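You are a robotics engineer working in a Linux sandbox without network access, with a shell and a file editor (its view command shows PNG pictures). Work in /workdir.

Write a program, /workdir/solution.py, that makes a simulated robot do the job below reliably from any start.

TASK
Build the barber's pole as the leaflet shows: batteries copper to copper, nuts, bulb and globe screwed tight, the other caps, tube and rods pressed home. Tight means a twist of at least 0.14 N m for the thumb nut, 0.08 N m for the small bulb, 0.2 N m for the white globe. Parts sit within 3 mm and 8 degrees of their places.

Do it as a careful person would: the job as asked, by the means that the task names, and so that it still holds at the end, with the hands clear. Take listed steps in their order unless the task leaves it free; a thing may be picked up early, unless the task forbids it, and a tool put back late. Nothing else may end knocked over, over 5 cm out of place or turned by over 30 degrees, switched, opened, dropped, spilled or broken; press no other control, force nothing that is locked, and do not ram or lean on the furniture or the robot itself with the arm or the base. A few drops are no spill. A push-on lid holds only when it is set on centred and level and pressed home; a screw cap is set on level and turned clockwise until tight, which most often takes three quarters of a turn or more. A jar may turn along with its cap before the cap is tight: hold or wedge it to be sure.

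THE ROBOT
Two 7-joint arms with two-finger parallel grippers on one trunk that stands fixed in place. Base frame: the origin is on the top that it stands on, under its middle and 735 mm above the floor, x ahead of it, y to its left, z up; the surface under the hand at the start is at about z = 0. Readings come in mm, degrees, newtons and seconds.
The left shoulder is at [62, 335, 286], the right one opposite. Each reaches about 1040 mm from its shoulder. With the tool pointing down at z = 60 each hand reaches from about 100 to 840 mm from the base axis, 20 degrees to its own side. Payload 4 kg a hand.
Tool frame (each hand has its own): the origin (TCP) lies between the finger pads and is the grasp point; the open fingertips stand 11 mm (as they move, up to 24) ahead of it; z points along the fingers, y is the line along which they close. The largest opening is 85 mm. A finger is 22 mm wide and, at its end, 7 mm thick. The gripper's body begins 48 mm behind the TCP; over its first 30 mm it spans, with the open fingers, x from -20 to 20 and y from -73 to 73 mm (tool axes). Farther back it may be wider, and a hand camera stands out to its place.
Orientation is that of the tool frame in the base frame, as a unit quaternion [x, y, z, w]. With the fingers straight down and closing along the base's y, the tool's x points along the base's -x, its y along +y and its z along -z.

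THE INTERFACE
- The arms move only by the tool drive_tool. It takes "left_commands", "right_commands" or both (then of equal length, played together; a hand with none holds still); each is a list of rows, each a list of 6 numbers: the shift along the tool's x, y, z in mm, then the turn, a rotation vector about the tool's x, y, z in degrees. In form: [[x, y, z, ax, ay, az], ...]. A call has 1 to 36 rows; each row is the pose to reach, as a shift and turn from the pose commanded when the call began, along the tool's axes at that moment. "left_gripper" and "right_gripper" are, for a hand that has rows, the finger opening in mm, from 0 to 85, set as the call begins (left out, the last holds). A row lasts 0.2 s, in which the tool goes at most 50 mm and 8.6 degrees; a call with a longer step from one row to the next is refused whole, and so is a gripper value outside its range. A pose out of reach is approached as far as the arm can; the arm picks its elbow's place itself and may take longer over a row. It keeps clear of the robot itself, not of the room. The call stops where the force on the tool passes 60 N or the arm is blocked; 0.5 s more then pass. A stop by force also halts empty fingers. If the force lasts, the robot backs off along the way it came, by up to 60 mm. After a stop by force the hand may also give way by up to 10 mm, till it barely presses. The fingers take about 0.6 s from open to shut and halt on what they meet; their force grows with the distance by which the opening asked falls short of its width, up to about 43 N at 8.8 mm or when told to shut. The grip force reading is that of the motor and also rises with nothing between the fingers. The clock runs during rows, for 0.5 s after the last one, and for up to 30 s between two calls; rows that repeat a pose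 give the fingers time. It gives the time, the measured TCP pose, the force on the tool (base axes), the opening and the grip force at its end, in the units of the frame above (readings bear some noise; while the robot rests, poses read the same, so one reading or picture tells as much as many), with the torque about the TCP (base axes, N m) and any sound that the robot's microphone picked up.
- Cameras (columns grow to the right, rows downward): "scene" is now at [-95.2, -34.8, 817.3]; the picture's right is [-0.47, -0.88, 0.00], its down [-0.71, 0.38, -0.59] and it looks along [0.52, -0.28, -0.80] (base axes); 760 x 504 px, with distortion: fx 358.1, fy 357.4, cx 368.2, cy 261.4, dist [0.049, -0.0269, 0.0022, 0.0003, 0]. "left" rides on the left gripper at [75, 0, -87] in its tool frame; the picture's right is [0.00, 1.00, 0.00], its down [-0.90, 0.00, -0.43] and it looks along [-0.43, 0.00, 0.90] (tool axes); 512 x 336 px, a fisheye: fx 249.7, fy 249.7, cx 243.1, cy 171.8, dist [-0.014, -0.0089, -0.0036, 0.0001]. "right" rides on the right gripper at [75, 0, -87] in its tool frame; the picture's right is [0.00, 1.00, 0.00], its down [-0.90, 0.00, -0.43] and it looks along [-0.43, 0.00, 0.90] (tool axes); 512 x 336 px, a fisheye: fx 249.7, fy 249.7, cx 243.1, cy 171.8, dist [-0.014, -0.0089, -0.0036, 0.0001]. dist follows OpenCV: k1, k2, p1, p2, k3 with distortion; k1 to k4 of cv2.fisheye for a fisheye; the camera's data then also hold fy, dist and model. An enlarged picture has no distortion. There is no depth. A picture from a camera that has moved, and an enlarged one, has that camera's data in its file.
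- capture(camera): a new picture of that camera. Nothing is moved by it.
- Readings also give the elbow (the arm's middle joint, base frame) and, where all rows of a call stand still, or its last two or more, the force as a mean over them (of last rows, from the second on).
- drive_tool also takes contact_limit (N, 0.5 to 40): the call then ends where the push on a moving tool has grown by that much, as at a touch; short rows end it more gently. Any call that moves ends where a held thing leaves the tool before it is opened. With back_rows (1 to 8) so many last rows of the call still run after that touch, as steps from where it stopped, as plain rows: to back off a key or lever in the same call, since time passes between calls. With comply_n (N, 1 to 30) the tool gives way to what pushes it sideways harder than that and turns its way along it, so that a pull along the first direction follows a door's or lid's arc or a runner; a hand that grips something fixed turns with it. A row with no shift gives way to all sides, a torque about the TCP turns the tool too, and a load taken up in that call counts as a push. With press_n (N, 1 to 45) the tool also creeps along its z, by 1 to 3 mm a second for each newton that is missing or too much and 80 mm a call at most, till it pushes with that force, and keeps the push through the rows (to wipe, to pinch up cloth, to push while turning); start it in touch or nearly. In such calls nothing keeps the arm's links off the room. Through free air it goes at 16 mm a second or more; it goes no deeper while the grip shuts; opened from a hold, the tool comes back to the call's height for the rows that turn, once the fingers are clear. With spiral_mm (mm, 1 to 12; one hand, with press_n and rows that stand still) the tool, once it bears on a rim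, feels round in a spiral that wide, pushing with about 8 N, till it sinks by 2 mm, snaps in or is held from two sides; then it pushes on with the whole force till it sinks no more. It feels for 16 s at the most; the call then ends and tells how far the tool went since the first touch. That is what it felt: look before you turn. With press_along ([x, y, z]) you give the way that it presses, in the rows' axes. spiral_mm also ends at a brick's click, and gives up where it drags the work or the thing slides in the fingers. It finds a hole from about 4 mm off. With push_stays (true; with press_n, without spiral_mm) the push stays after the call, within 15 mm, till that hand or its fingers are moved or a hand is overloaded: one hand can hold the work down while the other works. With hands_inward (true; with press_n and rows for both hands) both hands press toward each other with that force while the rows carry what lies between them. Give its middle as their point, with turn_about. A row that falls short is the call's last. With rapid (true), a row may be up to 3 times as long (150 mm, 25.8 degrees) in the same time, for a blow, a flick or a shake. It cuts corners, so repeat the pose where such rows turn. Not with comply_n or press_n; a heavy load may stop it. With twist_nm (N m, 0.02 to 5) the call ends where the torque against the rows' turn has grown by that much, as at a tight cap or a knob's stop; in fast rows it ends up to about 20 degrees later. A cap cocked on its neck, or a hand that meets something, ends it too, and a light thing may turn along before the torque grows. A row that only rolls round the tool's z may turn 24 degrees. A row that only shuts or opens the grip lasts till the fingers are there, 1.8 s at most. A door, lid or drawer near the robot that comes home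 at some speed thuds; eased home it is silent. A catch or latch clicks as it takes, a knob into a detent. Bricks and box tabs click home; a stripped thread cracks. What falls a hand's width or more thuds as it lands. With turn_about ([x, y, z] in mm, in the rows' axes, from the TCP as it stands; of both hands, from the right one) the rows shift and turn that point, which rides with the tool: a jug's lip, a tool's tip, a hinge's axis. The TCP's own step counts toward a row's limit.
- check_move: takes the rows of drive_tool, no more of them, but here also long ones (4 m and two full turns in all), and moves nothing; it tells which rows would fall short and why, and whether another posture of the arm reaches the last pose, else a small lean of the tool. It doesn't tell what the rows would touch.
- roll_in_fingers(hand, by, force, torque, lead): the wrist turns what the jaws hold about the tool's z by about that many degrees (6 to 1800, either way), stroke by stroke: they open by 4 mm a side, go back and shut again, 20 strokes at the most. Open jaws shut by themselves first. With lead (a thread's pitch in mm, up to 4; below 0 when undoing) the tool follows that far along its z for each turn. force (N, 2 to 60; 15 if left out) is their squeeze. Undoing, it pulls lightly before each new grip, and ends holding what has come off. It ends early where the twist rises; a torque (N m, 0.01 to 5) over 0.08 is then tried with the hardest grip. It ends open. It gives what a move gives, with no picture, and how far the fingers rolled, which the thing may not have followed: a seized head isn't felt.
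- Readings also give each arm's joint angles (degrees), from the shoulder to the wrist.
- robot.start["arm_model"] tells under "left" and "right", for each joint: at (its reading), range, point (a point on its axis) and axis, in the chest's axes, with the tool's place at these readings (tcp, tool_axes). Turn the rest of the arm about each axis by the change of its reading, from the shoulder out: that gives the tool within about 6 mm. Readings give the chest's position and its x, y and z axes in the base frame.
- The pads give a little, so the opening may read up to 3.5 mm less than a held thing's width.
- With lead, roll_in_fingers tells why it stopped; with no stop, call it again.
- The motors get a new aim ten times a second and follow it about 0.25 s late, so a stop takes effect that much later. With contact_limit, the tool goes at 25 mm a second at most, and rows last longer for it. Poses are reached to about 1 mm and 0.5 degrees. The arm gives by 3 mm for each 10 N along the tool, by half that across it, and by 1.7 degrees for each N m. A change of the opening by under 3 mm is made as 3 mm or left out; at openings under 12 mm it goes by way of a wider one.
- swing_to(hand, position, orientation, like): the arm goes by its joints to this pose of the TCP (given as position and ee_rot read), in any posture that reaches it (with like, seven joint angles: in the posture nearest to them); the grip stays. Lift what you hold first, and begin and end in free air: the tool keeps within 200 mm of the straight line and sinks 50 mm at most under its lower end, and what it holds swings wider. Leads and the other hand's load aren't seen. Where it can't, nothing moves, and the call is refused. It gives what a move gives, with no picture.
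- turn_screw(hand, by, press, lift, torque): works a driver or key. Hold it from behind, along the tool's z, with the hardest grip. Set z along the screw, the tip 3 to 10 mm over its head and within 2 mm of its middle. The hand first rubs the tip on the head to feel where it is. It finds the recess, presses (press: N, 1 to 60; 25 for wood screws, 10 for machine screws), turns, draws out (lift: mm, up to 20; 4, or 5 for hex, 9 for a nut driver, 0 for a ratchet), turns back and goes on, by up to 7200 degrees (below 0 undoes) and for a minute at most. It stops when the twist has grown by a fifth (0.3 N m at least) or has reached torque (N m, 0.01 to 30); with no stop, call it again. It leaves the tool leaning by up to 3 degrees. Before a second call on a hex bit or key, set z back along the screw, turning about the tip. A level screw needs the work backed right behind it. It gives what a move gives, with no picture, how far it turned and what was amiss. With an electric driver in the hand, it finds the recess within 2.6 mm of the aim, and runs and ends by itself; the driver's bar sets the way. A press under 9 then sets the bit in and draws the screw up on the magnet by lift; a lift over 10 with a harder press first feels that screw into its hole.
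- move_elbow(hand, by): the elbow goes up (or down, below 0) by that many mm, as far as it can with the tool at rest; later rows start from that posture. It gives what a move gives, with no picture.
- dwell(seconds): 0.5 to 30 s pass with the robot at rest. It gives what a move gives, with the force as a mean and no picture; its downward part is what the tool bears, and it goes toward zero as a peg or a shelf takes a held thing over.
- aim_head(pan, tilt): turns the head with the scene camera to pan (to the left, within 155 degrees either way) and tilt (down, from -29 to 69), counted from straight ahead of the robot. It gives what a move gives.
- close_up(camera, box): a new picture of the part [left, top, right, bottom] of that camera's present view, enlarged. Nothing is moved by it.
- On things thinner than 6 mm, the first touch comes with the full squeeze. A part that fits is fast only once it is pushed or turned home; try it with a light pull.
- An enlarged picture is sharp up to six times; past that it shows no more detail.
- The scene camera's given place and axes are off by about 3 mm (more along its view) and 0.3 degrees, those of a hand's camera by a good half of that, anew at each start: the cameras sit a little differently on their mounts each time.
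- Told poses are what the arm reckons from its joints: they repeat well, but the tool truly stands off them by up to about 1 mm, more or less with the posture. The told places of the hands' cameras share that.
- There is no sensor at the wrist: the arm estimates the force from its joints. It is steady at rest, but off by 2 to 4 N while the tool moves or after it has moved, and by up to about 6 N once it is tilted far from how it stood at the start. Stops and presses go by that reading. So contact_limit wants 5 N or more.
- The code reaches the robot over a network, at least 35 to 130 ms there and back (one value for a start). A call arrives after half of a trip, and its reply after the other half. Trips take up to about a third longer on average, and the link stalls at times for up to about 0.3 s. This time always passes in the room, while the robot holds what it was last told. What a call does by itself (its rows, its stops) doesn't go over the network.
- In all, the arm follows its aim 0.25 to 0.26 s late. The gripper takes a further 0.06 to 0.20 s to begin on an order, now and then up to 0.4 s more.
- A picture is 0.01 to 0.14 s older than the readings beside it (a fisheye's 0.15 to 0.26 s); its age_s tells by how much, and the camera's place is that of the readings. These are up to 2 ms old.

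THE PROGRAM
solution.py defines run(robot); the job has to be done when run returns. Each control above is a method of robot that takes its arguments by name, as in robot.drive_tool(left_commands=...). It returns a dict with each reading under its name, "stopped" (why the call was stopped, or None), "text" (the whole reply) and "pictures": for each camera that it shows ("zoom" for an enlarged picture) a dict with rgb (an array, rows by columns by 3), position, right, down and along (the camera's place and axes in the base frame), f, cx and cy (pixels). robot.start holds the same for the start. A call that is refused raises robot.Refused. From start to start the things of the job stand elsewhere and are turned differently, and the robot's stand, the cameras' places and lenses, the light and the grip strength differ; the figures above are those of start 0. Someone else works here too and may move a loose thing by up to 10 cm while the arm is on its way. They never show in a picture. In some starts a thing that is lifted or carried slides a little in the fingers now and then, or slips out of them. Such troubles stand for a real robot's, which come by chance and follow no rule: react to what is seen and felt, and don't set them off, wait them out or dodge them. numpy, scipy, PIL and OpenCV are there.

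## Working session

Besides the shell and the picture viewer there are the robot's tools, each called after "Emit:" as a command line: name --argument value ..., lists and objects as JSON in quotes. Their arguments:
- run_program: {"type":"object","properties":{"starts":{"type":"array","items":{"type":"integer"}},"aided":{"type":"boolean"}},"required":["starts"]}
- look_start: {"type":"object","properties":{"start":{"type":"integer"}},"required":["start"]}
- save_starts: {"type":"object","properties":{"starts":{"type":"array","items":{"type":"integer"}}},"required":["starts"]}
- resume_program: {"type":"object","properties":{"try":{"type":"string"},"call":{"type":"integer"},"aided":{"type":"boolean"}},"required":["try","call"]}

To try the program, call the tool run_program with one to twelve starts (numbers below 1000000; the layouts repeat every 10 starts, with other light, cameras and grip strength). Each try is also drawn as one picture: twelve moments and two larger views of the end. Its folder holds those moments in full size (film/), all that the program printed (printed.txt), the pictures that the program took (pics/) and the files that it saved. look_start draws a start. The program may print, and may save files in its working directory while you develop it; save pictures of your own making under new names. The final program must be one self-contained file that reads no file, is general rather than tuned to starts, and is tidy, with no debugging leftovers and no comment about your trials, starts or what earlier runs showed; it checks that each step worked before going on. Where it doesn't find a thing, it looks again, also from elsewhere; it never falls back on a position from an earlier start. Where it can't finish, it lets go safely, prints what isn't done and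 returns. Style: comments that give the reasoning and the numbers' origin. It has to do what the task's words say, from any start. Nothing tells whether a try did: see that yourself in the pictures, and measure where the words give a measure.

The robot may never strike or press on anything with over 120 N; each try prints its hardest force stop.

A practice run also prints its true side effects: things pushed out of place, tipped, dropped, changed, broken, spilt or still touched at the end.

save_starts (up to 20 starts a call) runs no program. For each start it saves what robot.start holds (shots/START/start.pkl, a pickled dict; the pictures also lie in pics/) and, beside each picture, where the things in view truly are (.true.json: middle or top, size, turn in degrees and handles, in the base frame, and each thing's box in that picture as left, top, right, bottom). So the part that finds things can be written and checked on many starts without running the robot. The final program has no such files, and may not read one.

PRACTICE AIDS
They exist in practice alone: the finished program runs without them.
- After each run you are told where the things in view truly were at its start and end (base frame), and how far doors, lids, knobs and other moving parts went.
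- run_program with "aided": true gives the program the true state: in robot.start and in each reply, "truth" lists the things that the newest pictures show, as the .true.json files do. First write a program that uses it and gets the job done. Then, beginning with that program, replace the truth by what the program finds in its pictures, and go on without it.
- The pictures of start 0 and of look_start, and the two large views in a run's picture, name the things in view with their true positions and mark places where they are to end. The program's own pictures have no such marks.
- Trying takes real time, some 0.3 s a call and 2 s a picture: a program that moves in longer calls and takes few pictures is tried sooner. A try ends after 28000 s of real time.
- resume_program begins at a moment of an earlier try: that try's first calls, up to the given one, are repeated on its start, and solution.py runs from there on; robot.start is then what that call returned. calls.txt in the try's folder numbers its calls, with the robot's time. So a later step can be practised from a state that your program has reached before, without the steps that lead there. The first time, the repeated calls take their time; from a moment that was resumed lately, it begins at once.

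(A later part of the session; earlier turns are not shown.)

```bash
cd /workdir; cat src/c_shapes.py src/d_parts.py
```

```text
# ----------------------------------------------------------------------------- shapes

class Body:
    def moved(self, by):
        body = copy.copy(self)
        body.at, body.middle = by @ self.at, carry(by, self.middle)
        return body


class Lathe(Body):
    """A turned body.  The profile is a closed line of (radius, height) that runs out along
    the underside, up the outside and back in."""

    def __init__(self, profile, at=None):
        self.profile = np.array(profile, float)
        self.at = np.eye(4) if at is None else at
        self.low = self.profile[:, 1].min()
        self.middle = carry(self.at, [0, 0, self.profile[:, 1].mean()])
        cells = np.round((self.profile - [0, self.low]) * 8).astype(np.int32) + 1
        self.section = cv2.fillPoly(np.zeros(cells.max(0)[::-1] + 2, np.uint8), [cells], 1)

    def inside(self, points):
        local = carry(inv(self.at), points)
        rows, columns = self.section.shape
        row = np.clip((local[..., 2] - self.low) * 8 + 1.5, 0, rows - 1).astype(int)
        column = np.minimum(np.hypot(local[..., 0], local[..., 1]) * 8 + 1.5, columns - 1).astype(int)
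        return self.section[row, column] > 0

    def surface(self, spacing):
        """Points all over it."""
        rings = np.vstack([np.linspace(a, b, math.ceil(np.linalg.norm(b - a) / spacing), endpoint=False)
                           for a, b in zip(self.profile, np.roll(self.profile, -1, 0))])
        return carry(self.at, [(r * math.cos(a), r * math.sin(a), z) for r, z in rings
                               for a in np.linspace(0, 2 * np.pi, math.ceil(6.3 * r / spacing) + 3, endpoint=False)])

    def edges(self, eye, spacing):
        """Points and directions of its corners and of its outline as seen from the eye."""
        eye = carry(inv(self.at), eye)
        sides = np.roll(self.profile, -1, 0) - self.profile
        normals = sides[:, ::-1] * [1, -1] / np.linalg.norm(sides, axis=1)[:, None]
        found = []
        for (r, z), side, normal, before in zip(self.profile, sides, normals, np.roll(normals, 1, 0)):
            if r > 0:
                angle = np.linspace(0, 2 * np.pi, int(np.clip(6.3 * r / spacing, 12, 90)), endpoint=False)
                c, s = np.cos(angle), np.sin(angle)
                sight = np.c_[eye[0] * c + eye[1] * s - r, np.full(len(c), eye[2] - z)]
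                front, front_before = sight @ normal > 0, sight @ before > 0
                sharp = normal @ before < 0.87      # a bend under 30 degrees shows no line
                shown = (front != front_before) | (sharp & front)
                found.append(np.c_[r * c, r * s, z + 0 * c, -s, c, 0 * c][shown])
            lean = normal[0] * math.hypot(eye[0], eye[1])
            grazing = (normal[0] * r - normal[1] * (eye[2] - z)) / lean if lean > 1e-6 else 2
            if abs(grazing) < 1:
                count = int(np.clip(np.linalg.norm(side) / spacing, 1, 30))
                along = [r, z] + np.outer((np.arange(count) + 0.5) / count, side)
                for sign in (-1, 1):
                    angle = math.atan2(eye[1], eye[0]) + sign * math.acos(grazing)
                    lift = np.array([[math.cos(angle), math.sin(angle), 0], [0, 0, 1]])
                    found.append(np.c_[along @ lift, np.tile(side @ lift, (count, 1))])
        found = np.vstack(found)
        return carry(self.at, found[:, :3]), found[:, 3:] @ self.at[:3, :3].T


class Block(Body):
    """A box, given by two opposite corners."""

    def __init__(self, low, high, at=None):
        self.corners = np.array([low, high], float)
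        self.at = np.eye(4) if at is None else at
        self.middle = carry(self.at, self.corners.mean(axis=0))

    def inside(self, points):
        local = carry(inv(self.at), points)
        return np.all((local > self.corners[0]) & (local < self.corners[1]), axis=-1)

    def surface(self, spacing):
        ticks = [np.linspace(low, high, math.ceil((high - low) / spacing) + 1) for low, high in self.corners.T]
        return carry(self.at, list(itertools.product(*ticks)))

    def edges(self, eye, spacing):
        eye = carry(inv(self.at), eye)
        front = [eye < self.corners[0], eye > self.corners[1]]
        found = [np.zeros((0, 6))]
        for axis, i, j in itertools.product(range(3), (0, 1), (0, 1)):
            a, b = (axis + 1) % 3, (axis + 2) % 3
            low, high = self.corners[:, axis]
            if front[i][a] or front[j][b]:
                count = int(np.clip((high - low) / spacing, 1, 30))
                edge = np.zeros((count, 6))
                edge[:, axis] = low + (high - low) * (np.arange(count) + 1) / (count + 1)
                edge[:, a], edge[:, b], edge[:, 3 + axis] = self.corners[i, a], self.corners[j, b], 1
                found.append(edge)
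        found = np.vstack(found)
        return carry(self.at, found[:, :3]), found[:, 3:] @ self.at[:3, :3].T


def post(radius, low, high, x=0.0, y=0.0, bore=0.0):
    return Lathe([(bore, low), (radius, low), (radius, high), (bore, high)], shift(x, y))


def hidden(points, eye, bodies):
    """Which points lie behind one of the bodies.  The first 1.5 mm of a ray are left out, as
    it sets out from a surface; its steps grow, since only near things are thin."""
    toward = eye - points
    toward /= np.linalg.norm(toward, axis=1)[:, None]
    rays = points[:, None] + toward[:, None] * np.geomspace(1.5, 120, 40)[:, None]
    behind = np.zeros(len(points), bool)
    for body in bodies:
        behind |= body.inside(rays).any(axis=1)
    return behind


def seen_edges(bodies, eye, spacing, screens=()):
    """The edges of the bodies that neither they nor the screens hide from the eye."""
    points, directions = map(np.vstack, zip(*(body.edges(eye, spacing) for body in bodies)))
    directions /= np.linalg.norm(directions, axis=1)[:, None]
    # Set out from just beside the edge, on either side: an outline is hidden on one side only.
    beside = np.cross(directions, eye - points)
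    beside *= 0.3 / (np.linalg.norm(beside, axis=1)[:, None] + 1e-9)
    everything = list(bodies) + list(screens)
    shown = ~(hidden(points + beside, eye, everything) & hidden(points - beside, eye, everything))
    return points[shown], directions[shown]


# ----------------------------------------------------------------------------- the kit
# Shapes were measured in enlarged pictures of the parts, to about 0.3 mm.

def band(inner, outer, z):
    """Points that cover a ring."""
    return np.array([(r * math.cos(a), r * math.sin(a), z) for r in np.linspace(inner, outer, 3)
                     for a in np.linspace(0, 2 * np.pi, 20, endpoint=False)])


def strip(x0, x1, y0, y1, z):
    return np.array([(x, y, z) for x in np.linspace(x0, x1, 8) for y in np.linspace(y0, y1, 4)])


class Part:
    """bodies: its shape, the main body first.  level: the height of its plainest outline from
    above.  patches: its colours.  period: the turn after which it looks the same (0: any).
    rest: how high it stands over the table as laid out."""

    def __init__(self, name, bodies, level, patches, period=0, rest=0.0, is_round=True):
        self.name, self.bodies, self.patches = name, bodies, patches
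        self.level, self.period, self.rest, self.round = level + rest, period, rest, is_round
        points, directions = seen_edges(bodies[:1] if is_round else bodies, np.array([0, 0, 2000.0]), 1.5)
        near = (abs(points[:, 2] - level) < 14) & (abs(directions[:, 2]) < 0.5)
        self.outline = points[near], directions[near]
        self.radius = np.hypot(*points[:, :2].T).max()
        self.cloud = np.vstack([body.surface(9) for body in bodies])
        self.box = self.cloud.min(axis=0), self.cloud.max(axis=0)
        self.height = self.box[1][2]


STUD_X, BAY_Y, SOCKET_XY, PIN_Y, SLOT_Y = 64.0, 42.0, 32.5, 64.0, -64.0
FLOOR_Z, DECK_Z = 12.0, 32.7        # the tops of the foot's plate and of the cover
CORNERS = [(x * SOCKET_XY, y * SOCKET_XY) for x, y in ((1, 1), (-1, 1), (-1, -1), (1, -1))]

FOOT = Part("iron foot", [Lathe([(0, 0), (88, 0), (88, 10), (86, FLOOR_Z), (0, FLOOR_Z)])]
            + [Lathe([(0, 12), (7, 12), (7, 42), (3, 42), (3, 57.5), (2, 59), (0, 59)], shift(x)) for x in (-STUD_X, STUD_X)]
            + [Block((x - 1.3, y - 7, 12), (x + 1.3, y + 7, 29.5)) for x in (-27, 27) for y in (-BAY_Y, BAY_Y)],
            12, [("dark", band(20, 80, 12))], period=180)
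COVER = Part("red cover", [Lathe([(5.6, 30), (85, 0), (85, 28), (84, 31), (81, DECK_Z), (26, DECK_Z), (26, 46),
                                  (23, 46), (23, DECK_Z), (5.6, DECK_Z)])]
             + [post(8.3, DECK_Z, 42, x, y, bore=5.2) for x, y in CORNERS]
             + [post(3.8, DECK_Z - 0.1, DECK_Z + 0.1, x) for x in (-STUD_X, STUD_X)] + [post(2.1, DECK_Z, 42, 0, PIN_Y)]
             + [Block((-21.5, SLOT_Y + y - 1.3, DECK_Z), (21.5, SLOT_Y + y + 1.3, 42)) for y in (-4.3, 4.3)],
             DECK_Z, [("red", band(56, 78, DECK_Z))], period=360)
BATTERY = Part("battery", [Lathe([(0, -25), (12, -25), (12.9, -24), (12.9, 8.5), (13, 8.5), (13, 22.5), (12, 23.5), (3, 23.5), (3, 25), (0, 25)], shift(z=13) @ turn(y=90))], 13,
               [("blue", strip(-20, 4, -9, 9, 20)), ("copper", strip(12, 21, -9, 9, 20))], period=360, rest=6, is_round=False)
MOTOR = Part("motor", [Lathe([(0, 12), (16.5, 12), (16.5, 21.5), (16, 22), (5, 22), (5, 24), (3, 24), (3, 46.5), (2, 48), (0, 48)]),
                       Block((-19.8, -16.8, 0.6), (19.8, 16.8, 11.4))],
             22, [("grey", band(7, 14, 22))], period=180)
NUT = Part("thumb nut", [post(10.5, 0, 14, bore=3.4)], 14, [("brass gleam", band(5.5, 8.5, 14)), ("hole", band(0, 0.8, 14))])
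KNOB = Part("switch cap", [Lathe([(0, 0), (10, 0), (10, 15), (9.4, 16), (0, 16)])], 15, [("dark", band(0, 7, 16)), ("wood", band(17, 19, 0))])
DISC = Part("drive disc", [Lathe([(0, 0), (21.5, 0), (21.5, 4), (18.6, 4), (18.6, 8), (16.6, 10), (8, 10), (8, 29), (7.3, 30), (0, 30)])], 4,
            [("dark", band(3, 16, 12))])
DRUM = Part("striped drum", [post(21.2, 0, 140, bore=19)], 140, [("white", band(19.7, 20.3, 140))])
TUBE = Part("clear tube", [post(29.4, 0, 160, bore=26.7)], 160, [("glass", band(27.8, 28.7, 160))])
ROD = Part("guard rod", [Lathe([(0, 0), (5, 0), (5, 160), (3.5, 160), (3.5, 169), (1.5, 172), (0, 172)])], 160,
           [("steel", band(1, 4, 163)), ("wood", band(10, 13, 160))], rest=6)
PLATE = Part("blue top plate", [Lathe([(0, 0), (26.5, 0), (26.5, 7), (56, 7), (56, 10.5), (55, 12), (25.5, 12), (25.5, 23.5), (18.3, 23.5), (18.3, 32.3),
                                       (13.5, 32.3), (13.5, 12), (0, 12)])]
             + [post(4.3, 11.9, 12.1, x, y) for x, y in CORNERS], 12, [("blue", band(32, 52, 12))], period=90)
HOLDER = Part("lamp holder", [Lathe([(0, 0), (13, 0), (13, 32), (12.4, 32.8), (7.1, 32.8), (7.1, 21.5), (0, 21.5)])], 32, [("white", band(8.5, 11.5, 33))])
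BULB = Part("bulb", [Lathe([(0, 0), (6.5, 0), (6.5, 12), (11.6, 21), (11.5, 36), (4, 44), (0, 44)])], 33,
            [("yellow", band(1, 9, 40))], rest=3)
GLOBE = Part("white globe", [Lathe([(0, 0), (22.7, 0)] + [(30.1 * math.cos(a), 31 + 30.1 * math.sin(a)) for a in np.radians(np.arange(-41, 86, 14))]
                                   + [(3, 61.1), (3, 67.5), (2.1, 69), (0, 69)])], 31, [("white", band(10, 22, 52))])
FINIAL = Part("brass finial", [Lathe([(0, 0), (7, 0), (7, 7.5), (5, 10.5), (8.9, 15), (8.9, 19.5), (1, 27.8), (0, 27.8)])], 19,
              [("brass", band(1, 7, 22))])
SIGN = Part("sign", [Block((-30, -2.5, 10), (30, 2.5, 40))], 40, [("white", strip(-26, 26, -0.8, 0.8, 40)), ("wood", band(38, 42, 20))],
            period=180, rest=5.5, is_round=False)

KIT = {FOOT: 1, BATTERY: 2, MOTOR: 1, COVER: 1, NUT: 2, KNOB: 1, DISC: 1, DRUM: 1, TUBE: 1, ROD: 4,
       PLATE: 1, HOLDER: 1, BULB: 1, GLOBE: 1, FINIAL: 1, SIGN: 1}


class Hold:
    """How a part is taken.  tips: the height on the part down to which the fingertips go.
    width: the part's width there.  yaws: the tool's yaws on the part (None: any).  squeeze:
    by how much the fingers are told to shut past the width (None: all the way).  draw: how
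    deep it stands in its wooden holder.  aside: how far from the middle of the pads it lies."""

    def __init__(self, tips, width, yaws=None, squeeze=None, spare=14.0, draw=0.0, aside=0.0):
        self.tips, self.width, self.yaws, self.draw, self.aside = tips, width, yaws, draw, aside
        self.shut = 0.0 if squeeze is None else width - squeeze
        self.open = width + spare


HOLDS = {
    BATTERY: Hold(5, 25.8, (0, 180), spare=10),         # the other battery lies 26 mm off
    MOTOR: Hold(13, 33, (90, 270)),                     # the fingers stay clear of the batteries
    COVER: Hold(DECK_Z + 2, 52, (0, 90, 180, 270)),     # by its ring, between the sockets
    NUT: Hold(2.5, 20.5),
    KNOB: Hold(3, 19.5),
    DISC: Hold(14, 16),                                 # the fingertips stay over the cover's ring
    DRUM: Hold(108, 42, squeeze=4),                     # card
    TUBE: Hold(128, 58.8),
    ROD: Hold(133, 10, spare=10, draw=28, aside=-4),    # aside, as the fingers pass close by the tube
    PLATE: Hold(14, 51, (0, 90, 180, 270)),             # by its lower boss, between the rods' tips
    HOLDER: Hold(23, 26),                               # the rest of it goes into the plate
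    BULB: Hold(19, 23, draw=12),
    GLOBE: Hold(19, 60, spare=16),
    FINIAL: Hold(7, 17.8),
    SIGN: Hold(20, 60, (90, 270), spare=12, draw=12),
}


class Seat:
    """Where a part goes: at place on its support.  rim: how high over its place it stands if it
    misses.  clear: how high it has to be brought in.  snaps: it is a push fit.  thread: its
    pitch, the turns that it takes, and the twist in N m to which it is tightened.  marks: what
    the place is found by, if not by the support's own shape."""

    def __init__(self, part, support, place, rim, clear=0.0, rests=0.0, snaps=False, thread=None, marks=None):
        self.part, self.support, self.place, self.snaps, self.thread = part, support, place, snaps, thread
        self.rim, self.clear, self.marks = rim, max(rim, clear), marks
        self.rests = rests or (thread[0] * thread[1] if thread else 1.0 if snaps else 0.0)


CAGE = [post(29.4, DECK_Z + 150, DECK_Z + 160, bore=26.7)] + [
    Lathe(ROD.bodies[0].profile, shift(x, y, DECK_Z)) for x, y in CORNERS]

# The leaflet's steps.  The bay at +y has its copper contact at +x, and so has a battery its copper end.
SEATS = [
    *(Seat(BATTERY, FOOT, turn(z=yaw) @ shift(0, BAY_Y, FLOOR_Z), 18) for yaw in (180, 0)),
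    Seat(MOTOR, FOOT, shift(z=FLOOR_Z), 7),
    Seat(COVER, FOOT, shift(z=13.3), 17, clear=47, marks=FOOT.bodies[1:3]),
    *(Seat(NUT, FOOT, shift(x, 0, 46), 13, thread=(1.0, 6.05, 0.2), marks=[stud])
      for x, stud in zip((-STUD_X, STUD_X), FOOT.bodies[1:3])),
    Seat(KNOB, COVER, shift(0, PIN_Y, DECK_Z), 10, snaps=True, marks=COVER.bodies[7:8]),
    Seat(DISC, MOTOR, shift(z=39), 9, snaps=True, marks=MOTOR.bodies[:1]),
    Seat(DRUM, DISC, shift(z=4), 6, clear=26, marks=DISC.bodies),
    Seat(TUBE, COVER, shift(z=DECK_Z), 14, clear=150, snaps=True, marks=COVER.bodies[1:5]),
    *(Seat(ROD, COVER, shift(x, y, DECK_Z), 10, snaps=True) for x, y in CORNERS),
    Seat(PLATE, COVER, shift(z=DECK_Z + 153), 12, clear=19, snaps=True, marks=CAGE),
    Seat(HOLDER, PLATE, shift(z=12), 21, rests=13, snaps=True),
    Seat(BULB, HOLDER, shift(z=21.5), 12, thread=(2.0, 2.0, 0.15), marks=HOLDER.bodies),
    Seat(GLOBE, PLATE, shift(z=23.5), 9, clear=55, thread=(2.0, 2.0, 0.3)),
    Seat(FINIAL, GLOBE, shift(z=61), 8, snaps=True, marks=GLOBE.bodies),
    Seat(SIGN, COVER, shift(0, SLOT_Y, DECK_Z), 10, marks=COVER.bodies[8:]),
]
```

```bash
cd /workdir; cat src/e_vision.py src/f_eyes.py
```

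```text
# ----------------------------------------------------------------------------- seeing

# Colours as ranges of: brightness, red over green, blue over green.  All are logarithms,
# counted from the table's wood in the same picture, which takes out exposure and tint.
COLOURS = {
    "wood": ((-0.45, 0.35), (-0.08, 0.10), (-0.14, 0.10)),
    "dark": ((-9.0, -0.25), (-0.50, -0.05), (0.15, 0.75)),
    "hole": ((-9.0, -0.25), (-9.0, 9.0), (-9.0, 9.0)),
    "white": ((0.12, 9.0), (-0.45, -0.10), (0.13, 0.70)),
    "grey": ((-0.9, 9.0), (-0.55, -0.07), (0.13, 0.80)),
    "steel": ((-0.8, 9.0), (-0.40, 0.0), (0.09, 0.60)),
    "glass": ((-0.5, 0.4), (-0.30, 0.03), (0.02, 0.50)),
    "red": ((-9.0, 0.30), (0.18, 9.0), (0.15, 9.0)),
    "blue": ((-9.0, 0.35), (-9.0, -0.28), (0.55, 9.0)),
    "copper": ((-1.2, 0.55), (0.13, 1.0), (-1.2, 0.10)),
    "brass": ((-0.9, 9.0), (-0.30, 0.22), (-9.0, -0.13)),
    "yellow": ((0.15, 9.0), (-0.35, -0.09), (-0.45, 0.13)),
    "gleam": ((0.2, 9.0), (-0.35, -0.08), (-0.45, 0.27)),
}


def sample(image, uv):
    uv = np.asarray(uv, np.float32)
    flat = uv.reshape(-1, uv.shape[-2], 2)
    values = cv2.remap(image, flat[..., 0], flat[..., 1], cv2.INTER_LINEAR, borderMode=cv2.BORDER_REPLICATE)
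    return values.reshape(uv.shape[:-1] + image.shape[2:])


class View:
    """An enlarged picture, and where it was taken from."""

    def __init__(self, picture, mount, tool, opening):
        self.told = shift(*picture["position"])
        axes = np.c_[picture["right"], picture["down"], picture["along"]]
        self.told[:3, :3] = Rotation.from_matrix(axes).as_matrix()
        self.camera = self.told @ mount
        self.focal, self.centre = picture["f"], np.array([picture["cx"], picture["cy"]])
        self.size = np.array(picture["rgb"].shape[1::-1])
        self.tool, self.opening = tool, opening
        self.rgb = picture["rgb"]
        rgb = cv2.GaussianBlur(picture["rgb"].astype(np.float32), (0, 0), 0.8)
        logs = np.log(rgb + 4)
        tones = np.dstack([logs[..., 1], logs[..., 0] - logs[..., 1], logs[..., 2] - logs[..., 1]])
        wood = tones[(abs(tones[..., 1] - 0.26) < 0.13) & (abs(tones[..., 2] + 0.44) < 0.16) & (logs[..., 1] > 4.2)]
        # With no table in the picture, take the wood as it usually comes out.
        self.tones = tones - (np.median(wood, axis=0) if len(wood) > 8000 else np.float32([4.95, 0.25, -0.41]))
        self.shades = np.log(rgb + 40)      # even grain in light and dark places
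        around = cv2.GaussianBlur(rgb, (0, 0), 6) + 40      # a logarithm would push edges to their dark side
        self.slopes = [cv2.Sobel(rgb, -1, *order, ksize=3) / 8 / around for order in ((1, 0), (0, 1))]

    @property
    def eye(self):
        return self.camera[:3, 3]

    def project(self, points, camera=None):
        local = carry(inv(self.camera if camera is None else camera), points)
        return self.centre + self.focal * local[..., :2] / np.maximum(local[..., 2:], 1)

    def holds(self, uv):
        return np.all((uv > 3) & (uv < self.size - 4), axis=-1)

    def pixel(self, point):
        """The size of a pixel at this point."""
        return carry(inv(self.camera), point)[2] / self.focal

    def fingers(self, frame):
        """The two fingers as blocks in the given frame: 22 mm wide, and thick toward their roots."""
        tool = inv(frame) @ self.tool
        return [Block((-12, self.opening / 2 + 0.6, -60), (12, self.opening / 2 + 16, tip_reach(self.opening) + 1),
                      tool @ turn(z=side)) for side in (0, 180)]

    def is_colour(self, names, uv):
        """How surely these pixels have one of the named colours (0 to 1)."""
        tones = sample(self.tones, uv)
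        inside = [np.minimum(tones - low, high - tones).min(axis=-1)
                  for low, high in (np.float32(COLOURS[name]).T for name in names.split())]
        return np.clip(np.max(inside, axis=0) / 0.08 + 0.5, 0, 1)

    def scan(self, points, directions, reach):
        """Looks across each expected edge, in half pixels up to reach to either side.  Gives the
        points' pixels, the directions across, the steps, and how steep and how clear an edge is there."""
        uv = self.project(points)
        along = self.project(points + 0.1 * directions) - uv
        along /= np.linalg.norm(along, axis=1)[:, None] + 1e-9
        across = along[:, ::-1] * [1, -1]
        steps = np.arange(-math.ceil(reach) - 0.5, math.ceil(reach) + 0.6, 0.5)
        line = uv[:, None] + across[:, None] * steps[:, None]
        gx, gy = (sample(slope, line) for slope in self.slopes)
        steep, askew = (np.linalg.norm(gx * d[:, None, :1] + gy * d[:, None, 1:], axis=2)
                        for d in np.float32([across, along]))
        edge = np.maximum(steep - 1.5 * askew, 0) * self.holds(line)
        edge[:, [0, -1]] = 0
        edge[:, 1:-1] *= (steep[:, 1:-1] >= steep[:, :-2]) & (steep[:, 1:-1] > steep[:, 2:])
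        return uv, across, steps, steep, edge ** 2 / (edge ** 2 + FAINT ** 2)

    def trace(self, points, directions, reach):
        """The nearest clear edge to each expected one: its pixel, the direction across it, and
        how clear it is (0 to 1)."""
        uv, across, steps, steep, clear = self.scan(points, directions, reach)
        best = np.argmax((clear * steep ** 0.25 * np.exp(-(steps / reach) ** 2))[:, 1:-1], axis=1) + 1
        row = np.arange(len(uv))
        a, b, c = (steep[row, best + k] for k in (-1, 0, 1))
        offset = steps[best] + 0.25 * np.clip((a - c) / np.minimum(a - 2 * b + c, -1e-9), -1, 1)
        return uv + across * offset[:, None], across, clear[row, best]


FAINT = 0.012       # change of shade per pixel at which an edge counts half: twice the grain


def moving(x=0.0, y=0.0, z=0.0, ax=0.0, ay=0.0, az=0.0):
    return shift(x, y, z) @ turn(ax, ay, az)


def misses(view, points, traced, camera=None):
    """How many pixels the points lie off their traced edges, weighted by how clear those are."""
    uv, across, clear = traced
    return np.sum((view.project(points, camera) - uv) * across, axis=1) * clear


def consensus(evidence, gains):
    """The motion, each of its shares from -1 to 1, that brings most points onto edges.  evidence
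    has a row of cells for each point; gains tell by how many cells a full share moves the point.
    The range is halved again and again, and the most promising boxes are kept."""
    rows, middle = np.arange(len(evidence)), evidence.shape[1] // 2
    corners = np.array(list(itertools.product((-1, 1), repeat=gains.shape[1])), np.float32)
    boxes, half, slack = np.zeros_like(corners[:1]), 1.0, 1
    while slack:
        half /= 2
        boxes = (boxes[:, None] + half * corners).reshape(-1, gains.shape[1])
        slack = int(half * np.median(abs(gains).sum(axis=1)))
        cells = np.clip(boxes @ np.float32(gains.T) + middle + 0.5, 0, 2 * middle).astype(int)
        promise = cv2.dilate(evidence, np.ones((1, 2 * slack + 1), np.uint8))[rows, cells].sum(axis=1)
        boxes = boxes[np.argsort(-promise)[:2400 // len(corners)]]
    return boxes[0]


def fit(view, bodies, pose, frame=None, screens=(), **free):
    """Moves the bodies from pose till their edges lie on the picture's.  free tells how far they
    may go along and about each axis of the frame (their own, if none is given), as in x=2, az=5.
    Returns the pose and the share of the edges that the picture bears out."""
    frame = pose if frame is None else frame
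    inward, limits = inv(frame) @ pose, np.array(list(free.values()), float)

    def moved(shares):
        return frame @ moving(**dict(zip(free, shares * limits))) @ inward

    def edges(at):
        points, directions = seen_edges(bodies, carry(inv(at), view.eye), max(4 * pixel, 0.8),
                                        list(screens) + view.fingers(at))
        return points, directions @ at[:3, :3].T

    pixel = view.pixel(carry(pose, bodies[0].middle))
    blur = max(0.8, 0.25 / pixel)       # in pixels: the shapes are right to about 0.25 mm
    points, directions = edges(pose)
    uv = view.project(carry(pose, points))
    if view.holds(uv).sum() < 12:
        return pose, 0.0
    flows = np.array([(view.project(carry(moved(step), points)) - view.project(carry(moved(-step), points))) / 2
                      for step in np.eye(len(free))])
    _, across, _, _, clear = view.scan(carry(pose, points), directions, np.linalg.norm(flows, axis=2).sum(axis=0).max() + 3)
    evidence = np.minimum(cv2.GaussianBlur(np.float32(clear), (0, 1), 2 * blur) * 5 * blur, 1)
    shares = consensus(evidence, 2 * (flows * across).sum(axis=2).T)

    points, directions = edges(moved(shares))
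    if len(points) < 12:
        return pose, 0.0
    for span in (2.5 * blur, 2 * blur):
        traced = view.trace(carry(moved(shares), points), directions, span)
        shares = least_squares(lambda s: np.r_[misses(view, carry(moved(s), points), traced), 0.3 * (s - shares) * limits],
                               np.float64(shares), loss="soft_l1", f_scale=0.6 * blur, max_nfev=5).x
    uv = view.project(carry(moved(shares), points))
    found, _, clear = view.trace(carry(moved(shares), points), directions, 2.5 * blur)
    borne = np.sum(clear * np.exp(-0.5 * (np.linalg.norm(found - uv, axis=1) / (1.3 * blur)) ** 2))
    return moved(shares), float(borne / max(view.holds(uv).sum(), 0.7 * len(points)))


def colour_match(view, part, pose):
    """How well the worst of the part's coloured patches shows at this pose (0 to 1)."""
    return min((float(view.is_colour(name, view.project(carry(pose, points))).mean())
                for name, points in part.patches), default=1.0)


def rough_places(view, part, centre, radius, count, rest):
    """Likely poses of a standing part near centre, best first.  The picture is laid flat at the
    height of the part's outline, and the outline and its colours are slid over it."""
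    level = part.level - part.rest + rest
    cell = max(view.pixel([*centre, level]), radius / 200, 0.5)
    rim = math.ceil((part.radius + 14) / cell)       # room for the patches of wood round it
    ticks = np.arange(-math.ceil(radius / cell) - rim, math.ceil(radius / cell) + rim + 1) * cell
    x, y = np.meshgrid(centre[0] + ticks, centre[1] + ticks)
    uv = view.project(np.dstack([x, y, np.full_like(x, level)]))
    inside = view.holds(uv)
    flat = sample(cv2.GaussianBlur(view.shades, (0, 0), 0.4 * cell / view.pixel([*centre, level])), uv)
    gx, gy = (cv2.Sobel(flat, -1, *order, ksize=3) / 8 for order in ((1, 0), (0, 1)))
    # Twice the edges' angle, so that light-to-dark and dark-to-light count alike.
    weight = cv2.erode(np.float32(inside), None) / ((gx * gx + gy * gy).sum(axis=2) + (1.5 * FAINT) ** 2)
    layers = {name: view.is_colour(name, uv) * inside for name, _ in part.patches}
    layers.update(cos=(gx * gx - gy * gy).sum(axis=2) * weight, sin=2 * (gx * gy).sum(axis=2) * weight)
    layers = {name: cv2.GaussianBlur(np.float32(layer), (0, 0), 0.7) for name, layer in layers.items()}

    def gather(name, points, weights):
        kernel = np.zeros((2 * rim + 1, 2 * rim + 1), np.float32)
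        cells = np.round(points[:, :2] / cell).astype(int) + rim
        np.add.at(kernel, (cells[:, 1], cells[:, 0]), weights / len(points))
        return cv2.matchTemplate(layers[name], kernel, cv2.TM_CCORR)

    points, directions = part.outline
    yaws = [0] if part.round else np.arange(0, part.period, 6)
    scores = []
    for yaw in yaws:
        angle = 2 * (np.arctan2(directions[:, 1], directions[:, 0]) + math.radians(yaw + 90))
        turned = carry(turn(z=yaw), points)
        score = gather("cos", turned, np.cos(angle)) + gather("sin", turned, np.sin(angle))
        for name, patch in part.patches:
            score = score * (0.2 + 0.8 * gather(name, carry(turn(z=yaw), patch), 1))
        scores.append(score)
    best, places = np.max(scores, axis=0), []
    for _ in range(count):
        row, column = np.unravel_index(np.argmax(best), best.shape)
        if best[row, column] < 0.08:
            break
        yaw = yaws[np.argmax([score[row, column] for score in scores])]
        places.append(upright(x[0, column + rim], y[row + rim, 0], rest, yaw))
        cv2.circle(best, (int(column), int(row)), int(max(0.6 * part.radius, 8) / cell), 0, -1)
    return places


def best_yaw(view, part, pose):
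    """Turns a round part till what stands on it lies on edges in the picture."""
    pixel = view.pixel(pose[:3, 3])
    points, directions = seen_edges(part.bodies[1:], np.array([0, 0, view.eye[2] - pose[2, 3]]), 3)
    tries = [pose @ turn(z=yaw) for yaw in np.arange(0, part.period, 1.5)]
    return max(tries, key=lambda T: view.trace(carry(T, points), directions @ T[:3, :3].T, 1 / pixel)[2].sum())


def search(view, part, centre, radius, count=4, rest=None):
    """Where the part may stand within radius of centre: (score from 0 to 1, pose), best first."""
    found = []
    for pose in rough_places(view, part, centre, radius, count, part.rest if rest is None else rest):
        if part.round:
            pose, score = fit(view, part.bodies[:1], pose, x=2.5, y=2.5)
        if part.round and part.period:
            pose = best_yaw(view, part, pose)
        if part.period:
            pose, score = fit(view, part.bodies, pose, x=2 if part.round else 4, y=2 if part.round else 4, az=3 if part.round else 7)
        found.append((score * (0.25 + 0.75 * colour_match(view, part, pose)), pose))
    return sorted(found, key=lambda entry: -entry[0])



def fit_mount(views, bodies, pose):
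    """Where the camera truly sits on the hand, and where the bodies stand, from views all round."""
    mount = np.eye(4)
    for reach in np.geomspace(5, 0.8, 6):
        traces = []
        for view in views:
            view.camera = view.told @ mount
            pixel = view.pixel(pose[:3, 3])
            points, directions = seen_edges(bodies, carry(inv(pose), view.eye), 3 * pixel, view.fingers(pose))
            span = max(reach / pixel, 2)
            traces.append((view, points, view.trace(carry(pose, points), directions @ pose[:3, :3].T, span), span))

        def residuals(values):
            placed, fixed = pose @ upright(*values[6:8], 0, values[8]), mount @ moving(*values[:6])
            return np.concatenate([misses(view, carry(placed, points), traced, view.told @ fixed) / (0.25 * span)
                                   for view, points, traced, span in traces] + [0.3 * values])

        values = least_squares(residuals, np.zeros(9), loss="soft_l1", max_nfev=8).x
        mount, pose = mount @ moving(*values[:6]), pose @ upright(*values[6:8], 0, values[8])
    return mount, pose

class Eyes:
    """The right hand's camera."""

    def __init__(self, arm):
        self.arm = arm
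        self.lens = arm.robot.start["pictures"]["right"]
        self.mount = np.eye(4)      # where the camera truly is, from where it is told to be

    def picture(self, point, half):
        """An enlargement that shows half mm to either side of the point."""
        x, y, z = carry(inv(self.arm.pose @ CAMERA), point)
        # The fisheye's pixels go by the angle from its axis; its distortion is too small to matter here.
        aside = math.hypot(x, y) + 1e-9
        u, v = np.array([self.lens["cx"], self.lens["cy"]]) + self.lens["f"] * math.atan2(aside, z) / aside * np.array([x, y])
        w = max(self.lens["f"] * math.atan2(half, math.hypot(aside, z)), 30)
        rows, columns = self.lens["rgb"].shape[:2]
        u, v = np.clip(u, w / 2, columns - w / 2), np.clip(v, w / 2, rows - w / 2)
        box = [max(u - w, 0), max(v - w, 0), min(u + w, columns - 1), min(v + w, rows - 1)]
        reply = self.arm.robot.close_up(camera="right", box=[int(round(edge)) for edge in box])
        return View(reply["pictures"]["zoom"], self.mount, self.arm.pose, self.arm.opening)
```

```bash
cd /workdir; cat src/g_room.py src/h_find.py
```

```text
# ----------------------------------------------------------------------------- keeping clear

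class Thing:
    """One part of the kit and where it is.  In the hand, held is its pose in the tool's frame,
    and seen is that pose as the camera had it when the part was taken."""

    def __init__(self, part, pose):
        self.part, self.pose, self.built = part, pose, False
        self.held = self.seen = None
        self.laid = yaw_of(pose)

    def __str__(self):
        return "the " + self.part.name


# The robot's own column and the feet of its arms, measured in pictures.
OWN_BODY = np.vstack([body.surface(14) for body in (
    post(56, 0, 60), Block((-95, -33, 60), (73, 33, 110)), post(19, 0, 600).moved(shift(-5, 0, 100) @ turn(y=-7)),
    post(60, 0, 300, *SHOULDER[:2]), post(60, 0, 300, SHOULDER[0], -SHOULDER[1]))])


def hand_boxes(opening, free=0.0):
    """The hand in the tool's frame, as pairs of corners, measured in pictures of it.  What lies
    between the fingers counts as hand, but for the width that is left free."""
    half, tip = opening / 2, tip_reach(opening)
    fingers = [((-11, free / 2, -50), (11, half + 13, tip)), ((-17, free / 2, -50), (17, half + 36, tip - 35))]
    return fingers + [((x0, -y1, z0), (x1, -y0, z1)) for (x0, y0, z0), (x1, y1, z1) in fingers] + [
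        ((-20, -half / 2 - 54, -110), (20, half / 2 + 54, -30)),                # the fingers' links
        ((-54, -44, -330), (44, 44, -70)),                                      # body and wrist
        ((40, -20, -125), (102, 20, -72)), ((40, -48, -190), (88, 48, -115))]   # camera


def clearance(poses, boxes, points):
    """The least gap between the points and the boxes of a tool that takes these poses, up to 40 mm."""
    least = 40.0
    for pose in poses:
        x, y, z = np.float32(carry(inv(pose), points).T)
        for (x0, y0, z0), (x1, y1, z1) in boxes:
            near = (z < z1 + least) & (z > z0 - least) & (x < x1 + least) & (x > x0 - least)
            if near.any():
                beyond = [np.maximum(np.maximum(low - v[near], v[near] - high), 0)
                          for v, low, high in ((x, x0, x1), (y, y0, y1), (z, z0, z1))]
                least = min(least, math.sqrt(sum(b * b for b in beyond).min()))
    return least


def at_height(pose, z):
    """The tool moved along its own axis to this height."""
    return pose @ shift(z=(z - pose[2, 3]) / pose[2, 2])


def backed(pose, z):
    return at_height(pose, max(z, pose[2, 3]))


class Lost(Trouble):
    """The part has left the fingers."""


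class Mover:
    """Takes the hand, and what it carries, about the table."""

    OVER_HOLDERS = 50.0     # the wooden holders are not looked for: the tallest is 34 mm high

    def __init__(self, robot):
        self.arm = Arm(robot)
        self.things = []

    def built(self, part=None):
        return [thing for thing in self.things if thing.built and part in (None, thing.part)]

    @property
    def carried(self):
        return next((thing for thing in self.things if thing.held is not None), None)

    def obstacles(self, *but):
        return np.vstack([OWN_BODY] + [carry(thing.pose, thing.part.cloud) for thing in self.things
                                       if thing.held is None and thing not in but])

    def gap(self, poses, opening, points):
        """The clearance of the hand and of what it carries."""
        least, thing = clearance(poses, hand_boxes(opening), points), self.carried
        if thing:
            least = min(least, clearance([pose @ thing.held for pose in poses], [thing.part.box], points))
        return least

    def after(self, stopped):
        """Keeps track of what is carried."""
        thing = self.carried
        if thing:
            thing.pose = self.arm.pose @ thing.held
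            if self.arm.opening < HOLDS[thing.part].width - 5 or "left the tool" in (stopped or ""):
                thing.held = None
                raise Lost(f"{thing} slipped out of the fingers")
        return stopped

    def move(self, *goals, **options):
        stopped = self.after(self.arm.go(*goals, **options))
        if stopped and "contact_limit" not in options:
            raise Trouble("the arm was stopped: " + stopped)
        if not stopped and np.linalg.norm((goals[-1] - self.arm.pose)[:3, 3]) > 6:
            log('SHORT', snd(self.arm))
            raise Trouble("the arm fell short of its goal")
        return stopped

    def route(self, corners, goal, opening, points, dearest):
        """Cuts the level way through the corners into stretches, and raises each till it has 16 mm
        to everything (less near its ends, if those have less).  Returns what it costs by length and
        height, and its poses; nothing, if it costs more than dearest."""
        stations, bends, lowest = corners[:1], [], corners[0][2, 3]
        for corner in corners[1:]:
            stations = stations + line(stations[-1], corner, 40)
            bends.append(len(stations) - 1)
        first, last = (self.gap([pose], opening, points) - 0.5 for pose in (self.arm.aim, goal))
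        heights, cost = [], 0.0
        for here, there in zip(stations, stations[1:]):
            enough = min(16, max(first, 10) + apart(here, stations[0]) / 4, max(last, 3) + apart(there, stations[-1]) / 4)
            for z in lowest + np.arange(0, 400, 15):
                price = (apart(here, there) + 1) * (z - lowest + 100)
                if cost + price > dearest:
                    return None
                stretch = line(at_height(here, z), at_height(there, z), 14)
                if reachable(stretch[-1], 0) and self.gap(stretch, opening, points) >= enough:
                    break
            else:
                return None
            heights.append(z)
            cost += price
        if self.carried:        # one hill only
            heights = np.minimum(np.maximum.accumulate(heights), np.maximum.accumulate(heights[::-1])[::-1])
        else:
            heights = [max(heights)] * len(heights)
        return cost, [at_height(station, z) for k, (station, before, beyond)
                      in enumerate(zip(stations, [None, *heights], [*heights, None])) if before != beyond or k in bends
                      for z in dict.fromkeys((before, beyond)) if z is not None]

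    def travel(self, goal, grip=None):
        """Back along the tool, across, and in.  A part is carried low, and round what is tall rather
        than over it, so that it has no far way to fall."""
        start, points, thing = self.arm.aim, self.obstacles(), self.carried
        opening = max(self.arm.opening, grip or 0)
        lowest = self.OVER_HOLDERS + (carry(thing.held, thing.part.cloud)[:, 2].max() if thing else tip_reach(opening))
        if not thing or apart(start, goal) < 30:
            lowest = max(lowest, min(start[2, 3], goal[2, 3]))
        first, last = at_height(start, lowest), at_height(goal, lowest)
        best = self.route([first, last], goal, opening, points, math.inf)
        if not best or thing and max(pose[2, 3] for pose in best[1]) > max(start[2, 3], goal[2, 3]) + 60:
            for end, azimuth in itertools.product([last] if best else [last, first], range(0, 360, 45)):
                beside = shift(*carry(turn(z=azimuth), [110, 0, 0])) @ end
                if reachable(beside):
                    best = self.route([first, beside, last], goal, opening, points, best[0] if best else math.inf) or best
        if not best:
            raise Trouble("the hand finds no free way")
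        way = best[1]
        if way[0][2, 3] < start[2, 3] and not thing:
            way[0] = start      # an empty hand comes down on a slope
        if way[0][2, 3] > start[2, 3] + 5 and grip:
            self.move(way.pop(0))
        log('  travel', int(start[2, 3]), [int(T[2, 3]) for T in way], int(goal[2, 3]))
        self.move(*way, goal, grip=grip)


# ----------------------------------------------------------------------------- finding things

def nearest(pose, part, yaw):
    """Of the poses in which the part looks as it does in this one, that nearest to the yaw."""
    return pose @ turn(z=yaw - yaw_of(pose) - wrap(yaw - yaw_of(pose), part.period)) if part.period else pose


class Finder(Mover):
    """Finds the parts with the right hand's camera."""

    # Two arcs round the shoulder (radius, bearing, the tool's lean) cover all that the arm reaches
    # of the table: from 540 mm up, a picture shows 270 mm to either side.
    SURVEY = [(560, bearing, 25.5) for bearing in (-20, 5, 30, 55, 80)] + [(290, bearing, 15) for bearing in (80, 45, 10)]

    def __init__(self, robot):
        super().__init__(robot)
        self.eyes = Eyes(self.arm)

    def survey_pose(self, radius, azimuth, lean):
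        return camera_at(np.r_[SHOULDER[:2], 0] + carry(turn(z=azimuth), [radius, 0, 540]), azimuth + 180, lean)

    def survey(self, turned):
        views = []
        for radius, azimuth, lean in self.SURVEY:
            self.travel(self.survey_pose(radius, azimuth + turned, lean), grip=85)
            views.append(self.eyes.picture(carry(self.arm.pose @ CAMERA, [0, 0, 500]), 266))
        return views

    def is_free(self, part, pose, *but):
        """Whether no known thing stands there."""
        return all(apart(pose, thing.pose) > 0.75 * (part.radius + thing.part.radius)
                   for thing in self.things if thing not in but)

    def sightings(self, views, parts):
        """(score, part, pose), best first.  What a second picture bears out counts for more."""
        found = []
        for part in set(parts):
            seen = [(score, pose, view) for view in views for score, pose in
                    search(view, part, view.eye[:2], 0.6 * (view.eye[2] - part.level) + 10, KIT[part] + 2)]
            for score, pose, view in seen:
                second = max((s for s, other, where in seen if where is not view and apart(pose, other) < 7), default=0)
                found.append((score + 0.4 * second, part, pose))
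        return sorted((entry for entry in found if entry[0] > 0.3), key=lambda entry: -entry[0])

    def take_stock(self):
        """Finds the whole kit, in up to three rounds from different places."""
        wanted = [part for part, count in KIT.items() for _ in range(count)]
        for turned in (0, 12, -7):
            for score, part, pose in self.sightings(self.survey(turned), wanted):
                if part in wanted and self.is_free(part, pose):
                    wanted.remove(part)
                    self.things.append(Thing(part, pose))
                    log('stock %.2f' % score, part.name, pose[:2, 3].round(), round(yaw_of(pose)))
            if not wanted:
                return
        raise Trouble("not found: " + ", ".join(part.name for part in wanted))

    def hover(self, point, distance, yaw):
        """Takes the camera straight over the point, at about this distance and yaw."""
        grip = 50 if self.arm.opening < 30 and not self.carried else None       # shut fingers block the view
        points = self.obstacles()
        options = sorted(itertools.product(range(0, 240, 30), (0, 12, -12, 25), range(-180, 180, 15)),
                         key=lambda option: option[0] + 2 * abs(option[1]) + abs(option[2]) / 2)
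        for higher, lean, turned in options:
            pose = camera_at(point + [0, 0, distance + higher], yaw + turned, lean)
            if reachable(pose) and self.gap([pose], grip or self.arm.opening, points) > 20:
                return self.travel(pose, grip=grip)
        raise Trouble("the camera cannot get over a place")

    def screens(self, frame, *but):
        """The bodies of what is built or carried, in the given frame.  The tube hides nothing."""
        return [body.moved(inv(frame) @ thing.pose) for thing in self.things
                if (thing.built or thing.held is not None) and thing.part is not TUBE and thing not in but
                for body in thing.part.bodies]

    def look_closely(self, part, pose, yaw):
        """The part's pose if it stands within 18 mm of this one, else None."""
        point = np.r_[pose[:2, 3], part.level]
        self.hover(point, 175 + part.radius, yaw)
        found = search(self.eyes.picture(point, part.radius + 22), part, pose[:2, 3], 18)
        log(' close look', part.name, [(round(s, 2), T[:2, 3].round(1).tolist(), round(yaw_of(T), 1)) for s, T in found[:2]])
        return found[0][1] if found and found[0][0] > 0.35 else None

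    def places(self, thing, yaw):
        """Where to look for a thing: where it was, then round there, then all over the table."""
        yield thing.pose
        for turned in (None, 0, 12):
            if turned is None:
                self.hover(np.r_[thing.pose[:2, 3], thing.part.level], 340, yaw)
                views = [self.eyes.picture(np.r_[thing.pose[:2, 3], thing.part.level], 170)]
            else:
                views = self.survey(turned)
            tried = []
            for score, part, pose in self.sightings(views, [thing.part]):
                if len(tried) < 2 and self.is_free(part, pose, thing) and all(apart(pose, T) > 18 for T in tried):
                    tried.append(pose)
                    yield pose

    def locate(self, thing, yaw):
        for place in self.places(thing, yaw):
            pose = self.look_closely(thing.part, place, yaw)
            if pose is not None and self.is_free(thing.part, pose, thing):
                thing.pose = nearest(pose, thing.part, thing.laid)
                return
        raise Trouble(f"{thing} is nowhere to be seen")

    def calibrate(self, foot):
        """The camera sits up to 2 mm and 0.2 degrees off its told place, and the fits are tighter
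        than that.  Opposite yaws show the error, two heights tell a shift from a tilt, and looks
        from beside the foot show a turn."""
        ahead = bearing(foot.pose @ DOWN) + 170
        self.locate(foot, ahead - 90)
        middle, views = carry(foot.pose, [0, 0, FLOOR_Z]), []
        for yaw, distance, aside in ((-90, 320, 60), (-90, 200, 0), (90, 200, 0), (90, 320, -60)):
            self.hover(middle + carry(turn(z=ahead), [aside, 0, 0]), distance, ahead + yaw)
            views.append(self.eyes.picture(middle, 110))
        self.eyes.mount, foot.pose = fit_mount(views, FOOT.bodies, foot.pose)
        log('mount', self.eyes.mount[:3, 3].round(2), rotvec(self.eyes.mount).round(2), foot.pose[:2, 3].round(2), round(yaw_of(foot.pose), 2))

    def sight(self, seat, yaw):
        """Measures the work from straight over the seat, as each step may nudge it: first the whole
        of it by its largest part, then the seat by its own marks.  Returns the seat's pose."""
        support = self.built(seat.support)[0]
        base = support if seat.support in (COVER, PLATE) else (self.built(PLATE) or self.built(COVER) or self.built(FOOT))[0]
        for attempt in range(3):
            point = carry(support.pose @ seat.place, [0, 0, seat.rim])
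            self.hover(point, 190 + 40 * attempt, yaw + 30 * attempt)
            eye, middle = (self.arm.pose @ CAMERA)[2, 3], carry(base.pose, [0, 0, base.part.level])
            view = self.eyes.picture(middle, max(base.part.radius + 12, 0.36 * (eye - middle[2]) * (seat.part is PLATE)))
            pose, score = fit(view, base.part.bodies, base.pose, screens=self.screens(base.pose, base), x=5, y=5, az=4)
            log(' sight %.2f' % score, (pose - base.pose)[:2, 3].round(1), '%.1f' % wrap(yaw_of(pose) - yaw_of(base.pose)))
            if score < 0.2:
                pose = self.find_work(base, yaw)
            change = pose @ inv(base.pose)
            for thing in self.built():
                thing.pose = change @ thing.pose
            if score < 0.2:
                continue
            if not seat.marks:
                return support.pose @ seat.place
            screens = [] if seat.part is PLATE else self.screens(support.pose, support)
            at = support.pose @ seat.place
            pose, score = fit(view, seat.marks, support.pose, frame=at, screens=screens, x=3, y=3,
                              **({"az": 3} if seat.part in (COVER, PLATE) else {}))
            log(' marks %.2f' % score, (pose @ seat.place - at)[:2, 3].round(1), '%.1f' % wrap(yaw_of(pose) - yaw_of(at)))
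            if score > 0.25:
                return pose @ seat.place
        raise Trouble(f"the place of the {seat.part.name} does not show")

    def find_work(self, base, yaw):
        """The pose of the work's largest part, if someone has pushed the work aside."""
        point = carry(base.pose, [0, 0, base.part.level])
        self.hover(point, 400, yaw)
        found = search(self.eyes.picture(point, 200), base.part, point[:2], 130, rest=base.pose[2, 3])
        log(' find work', [(round(s, 2), T[:2, 3].round(1).tolist(), round(yaw_of(T), 1)) for s, T in found[:2]])
        return nearest(found[0][1], base.part, yaw_of(base.pose)) if found and found[0][0] > 0.2 else base.pose
```

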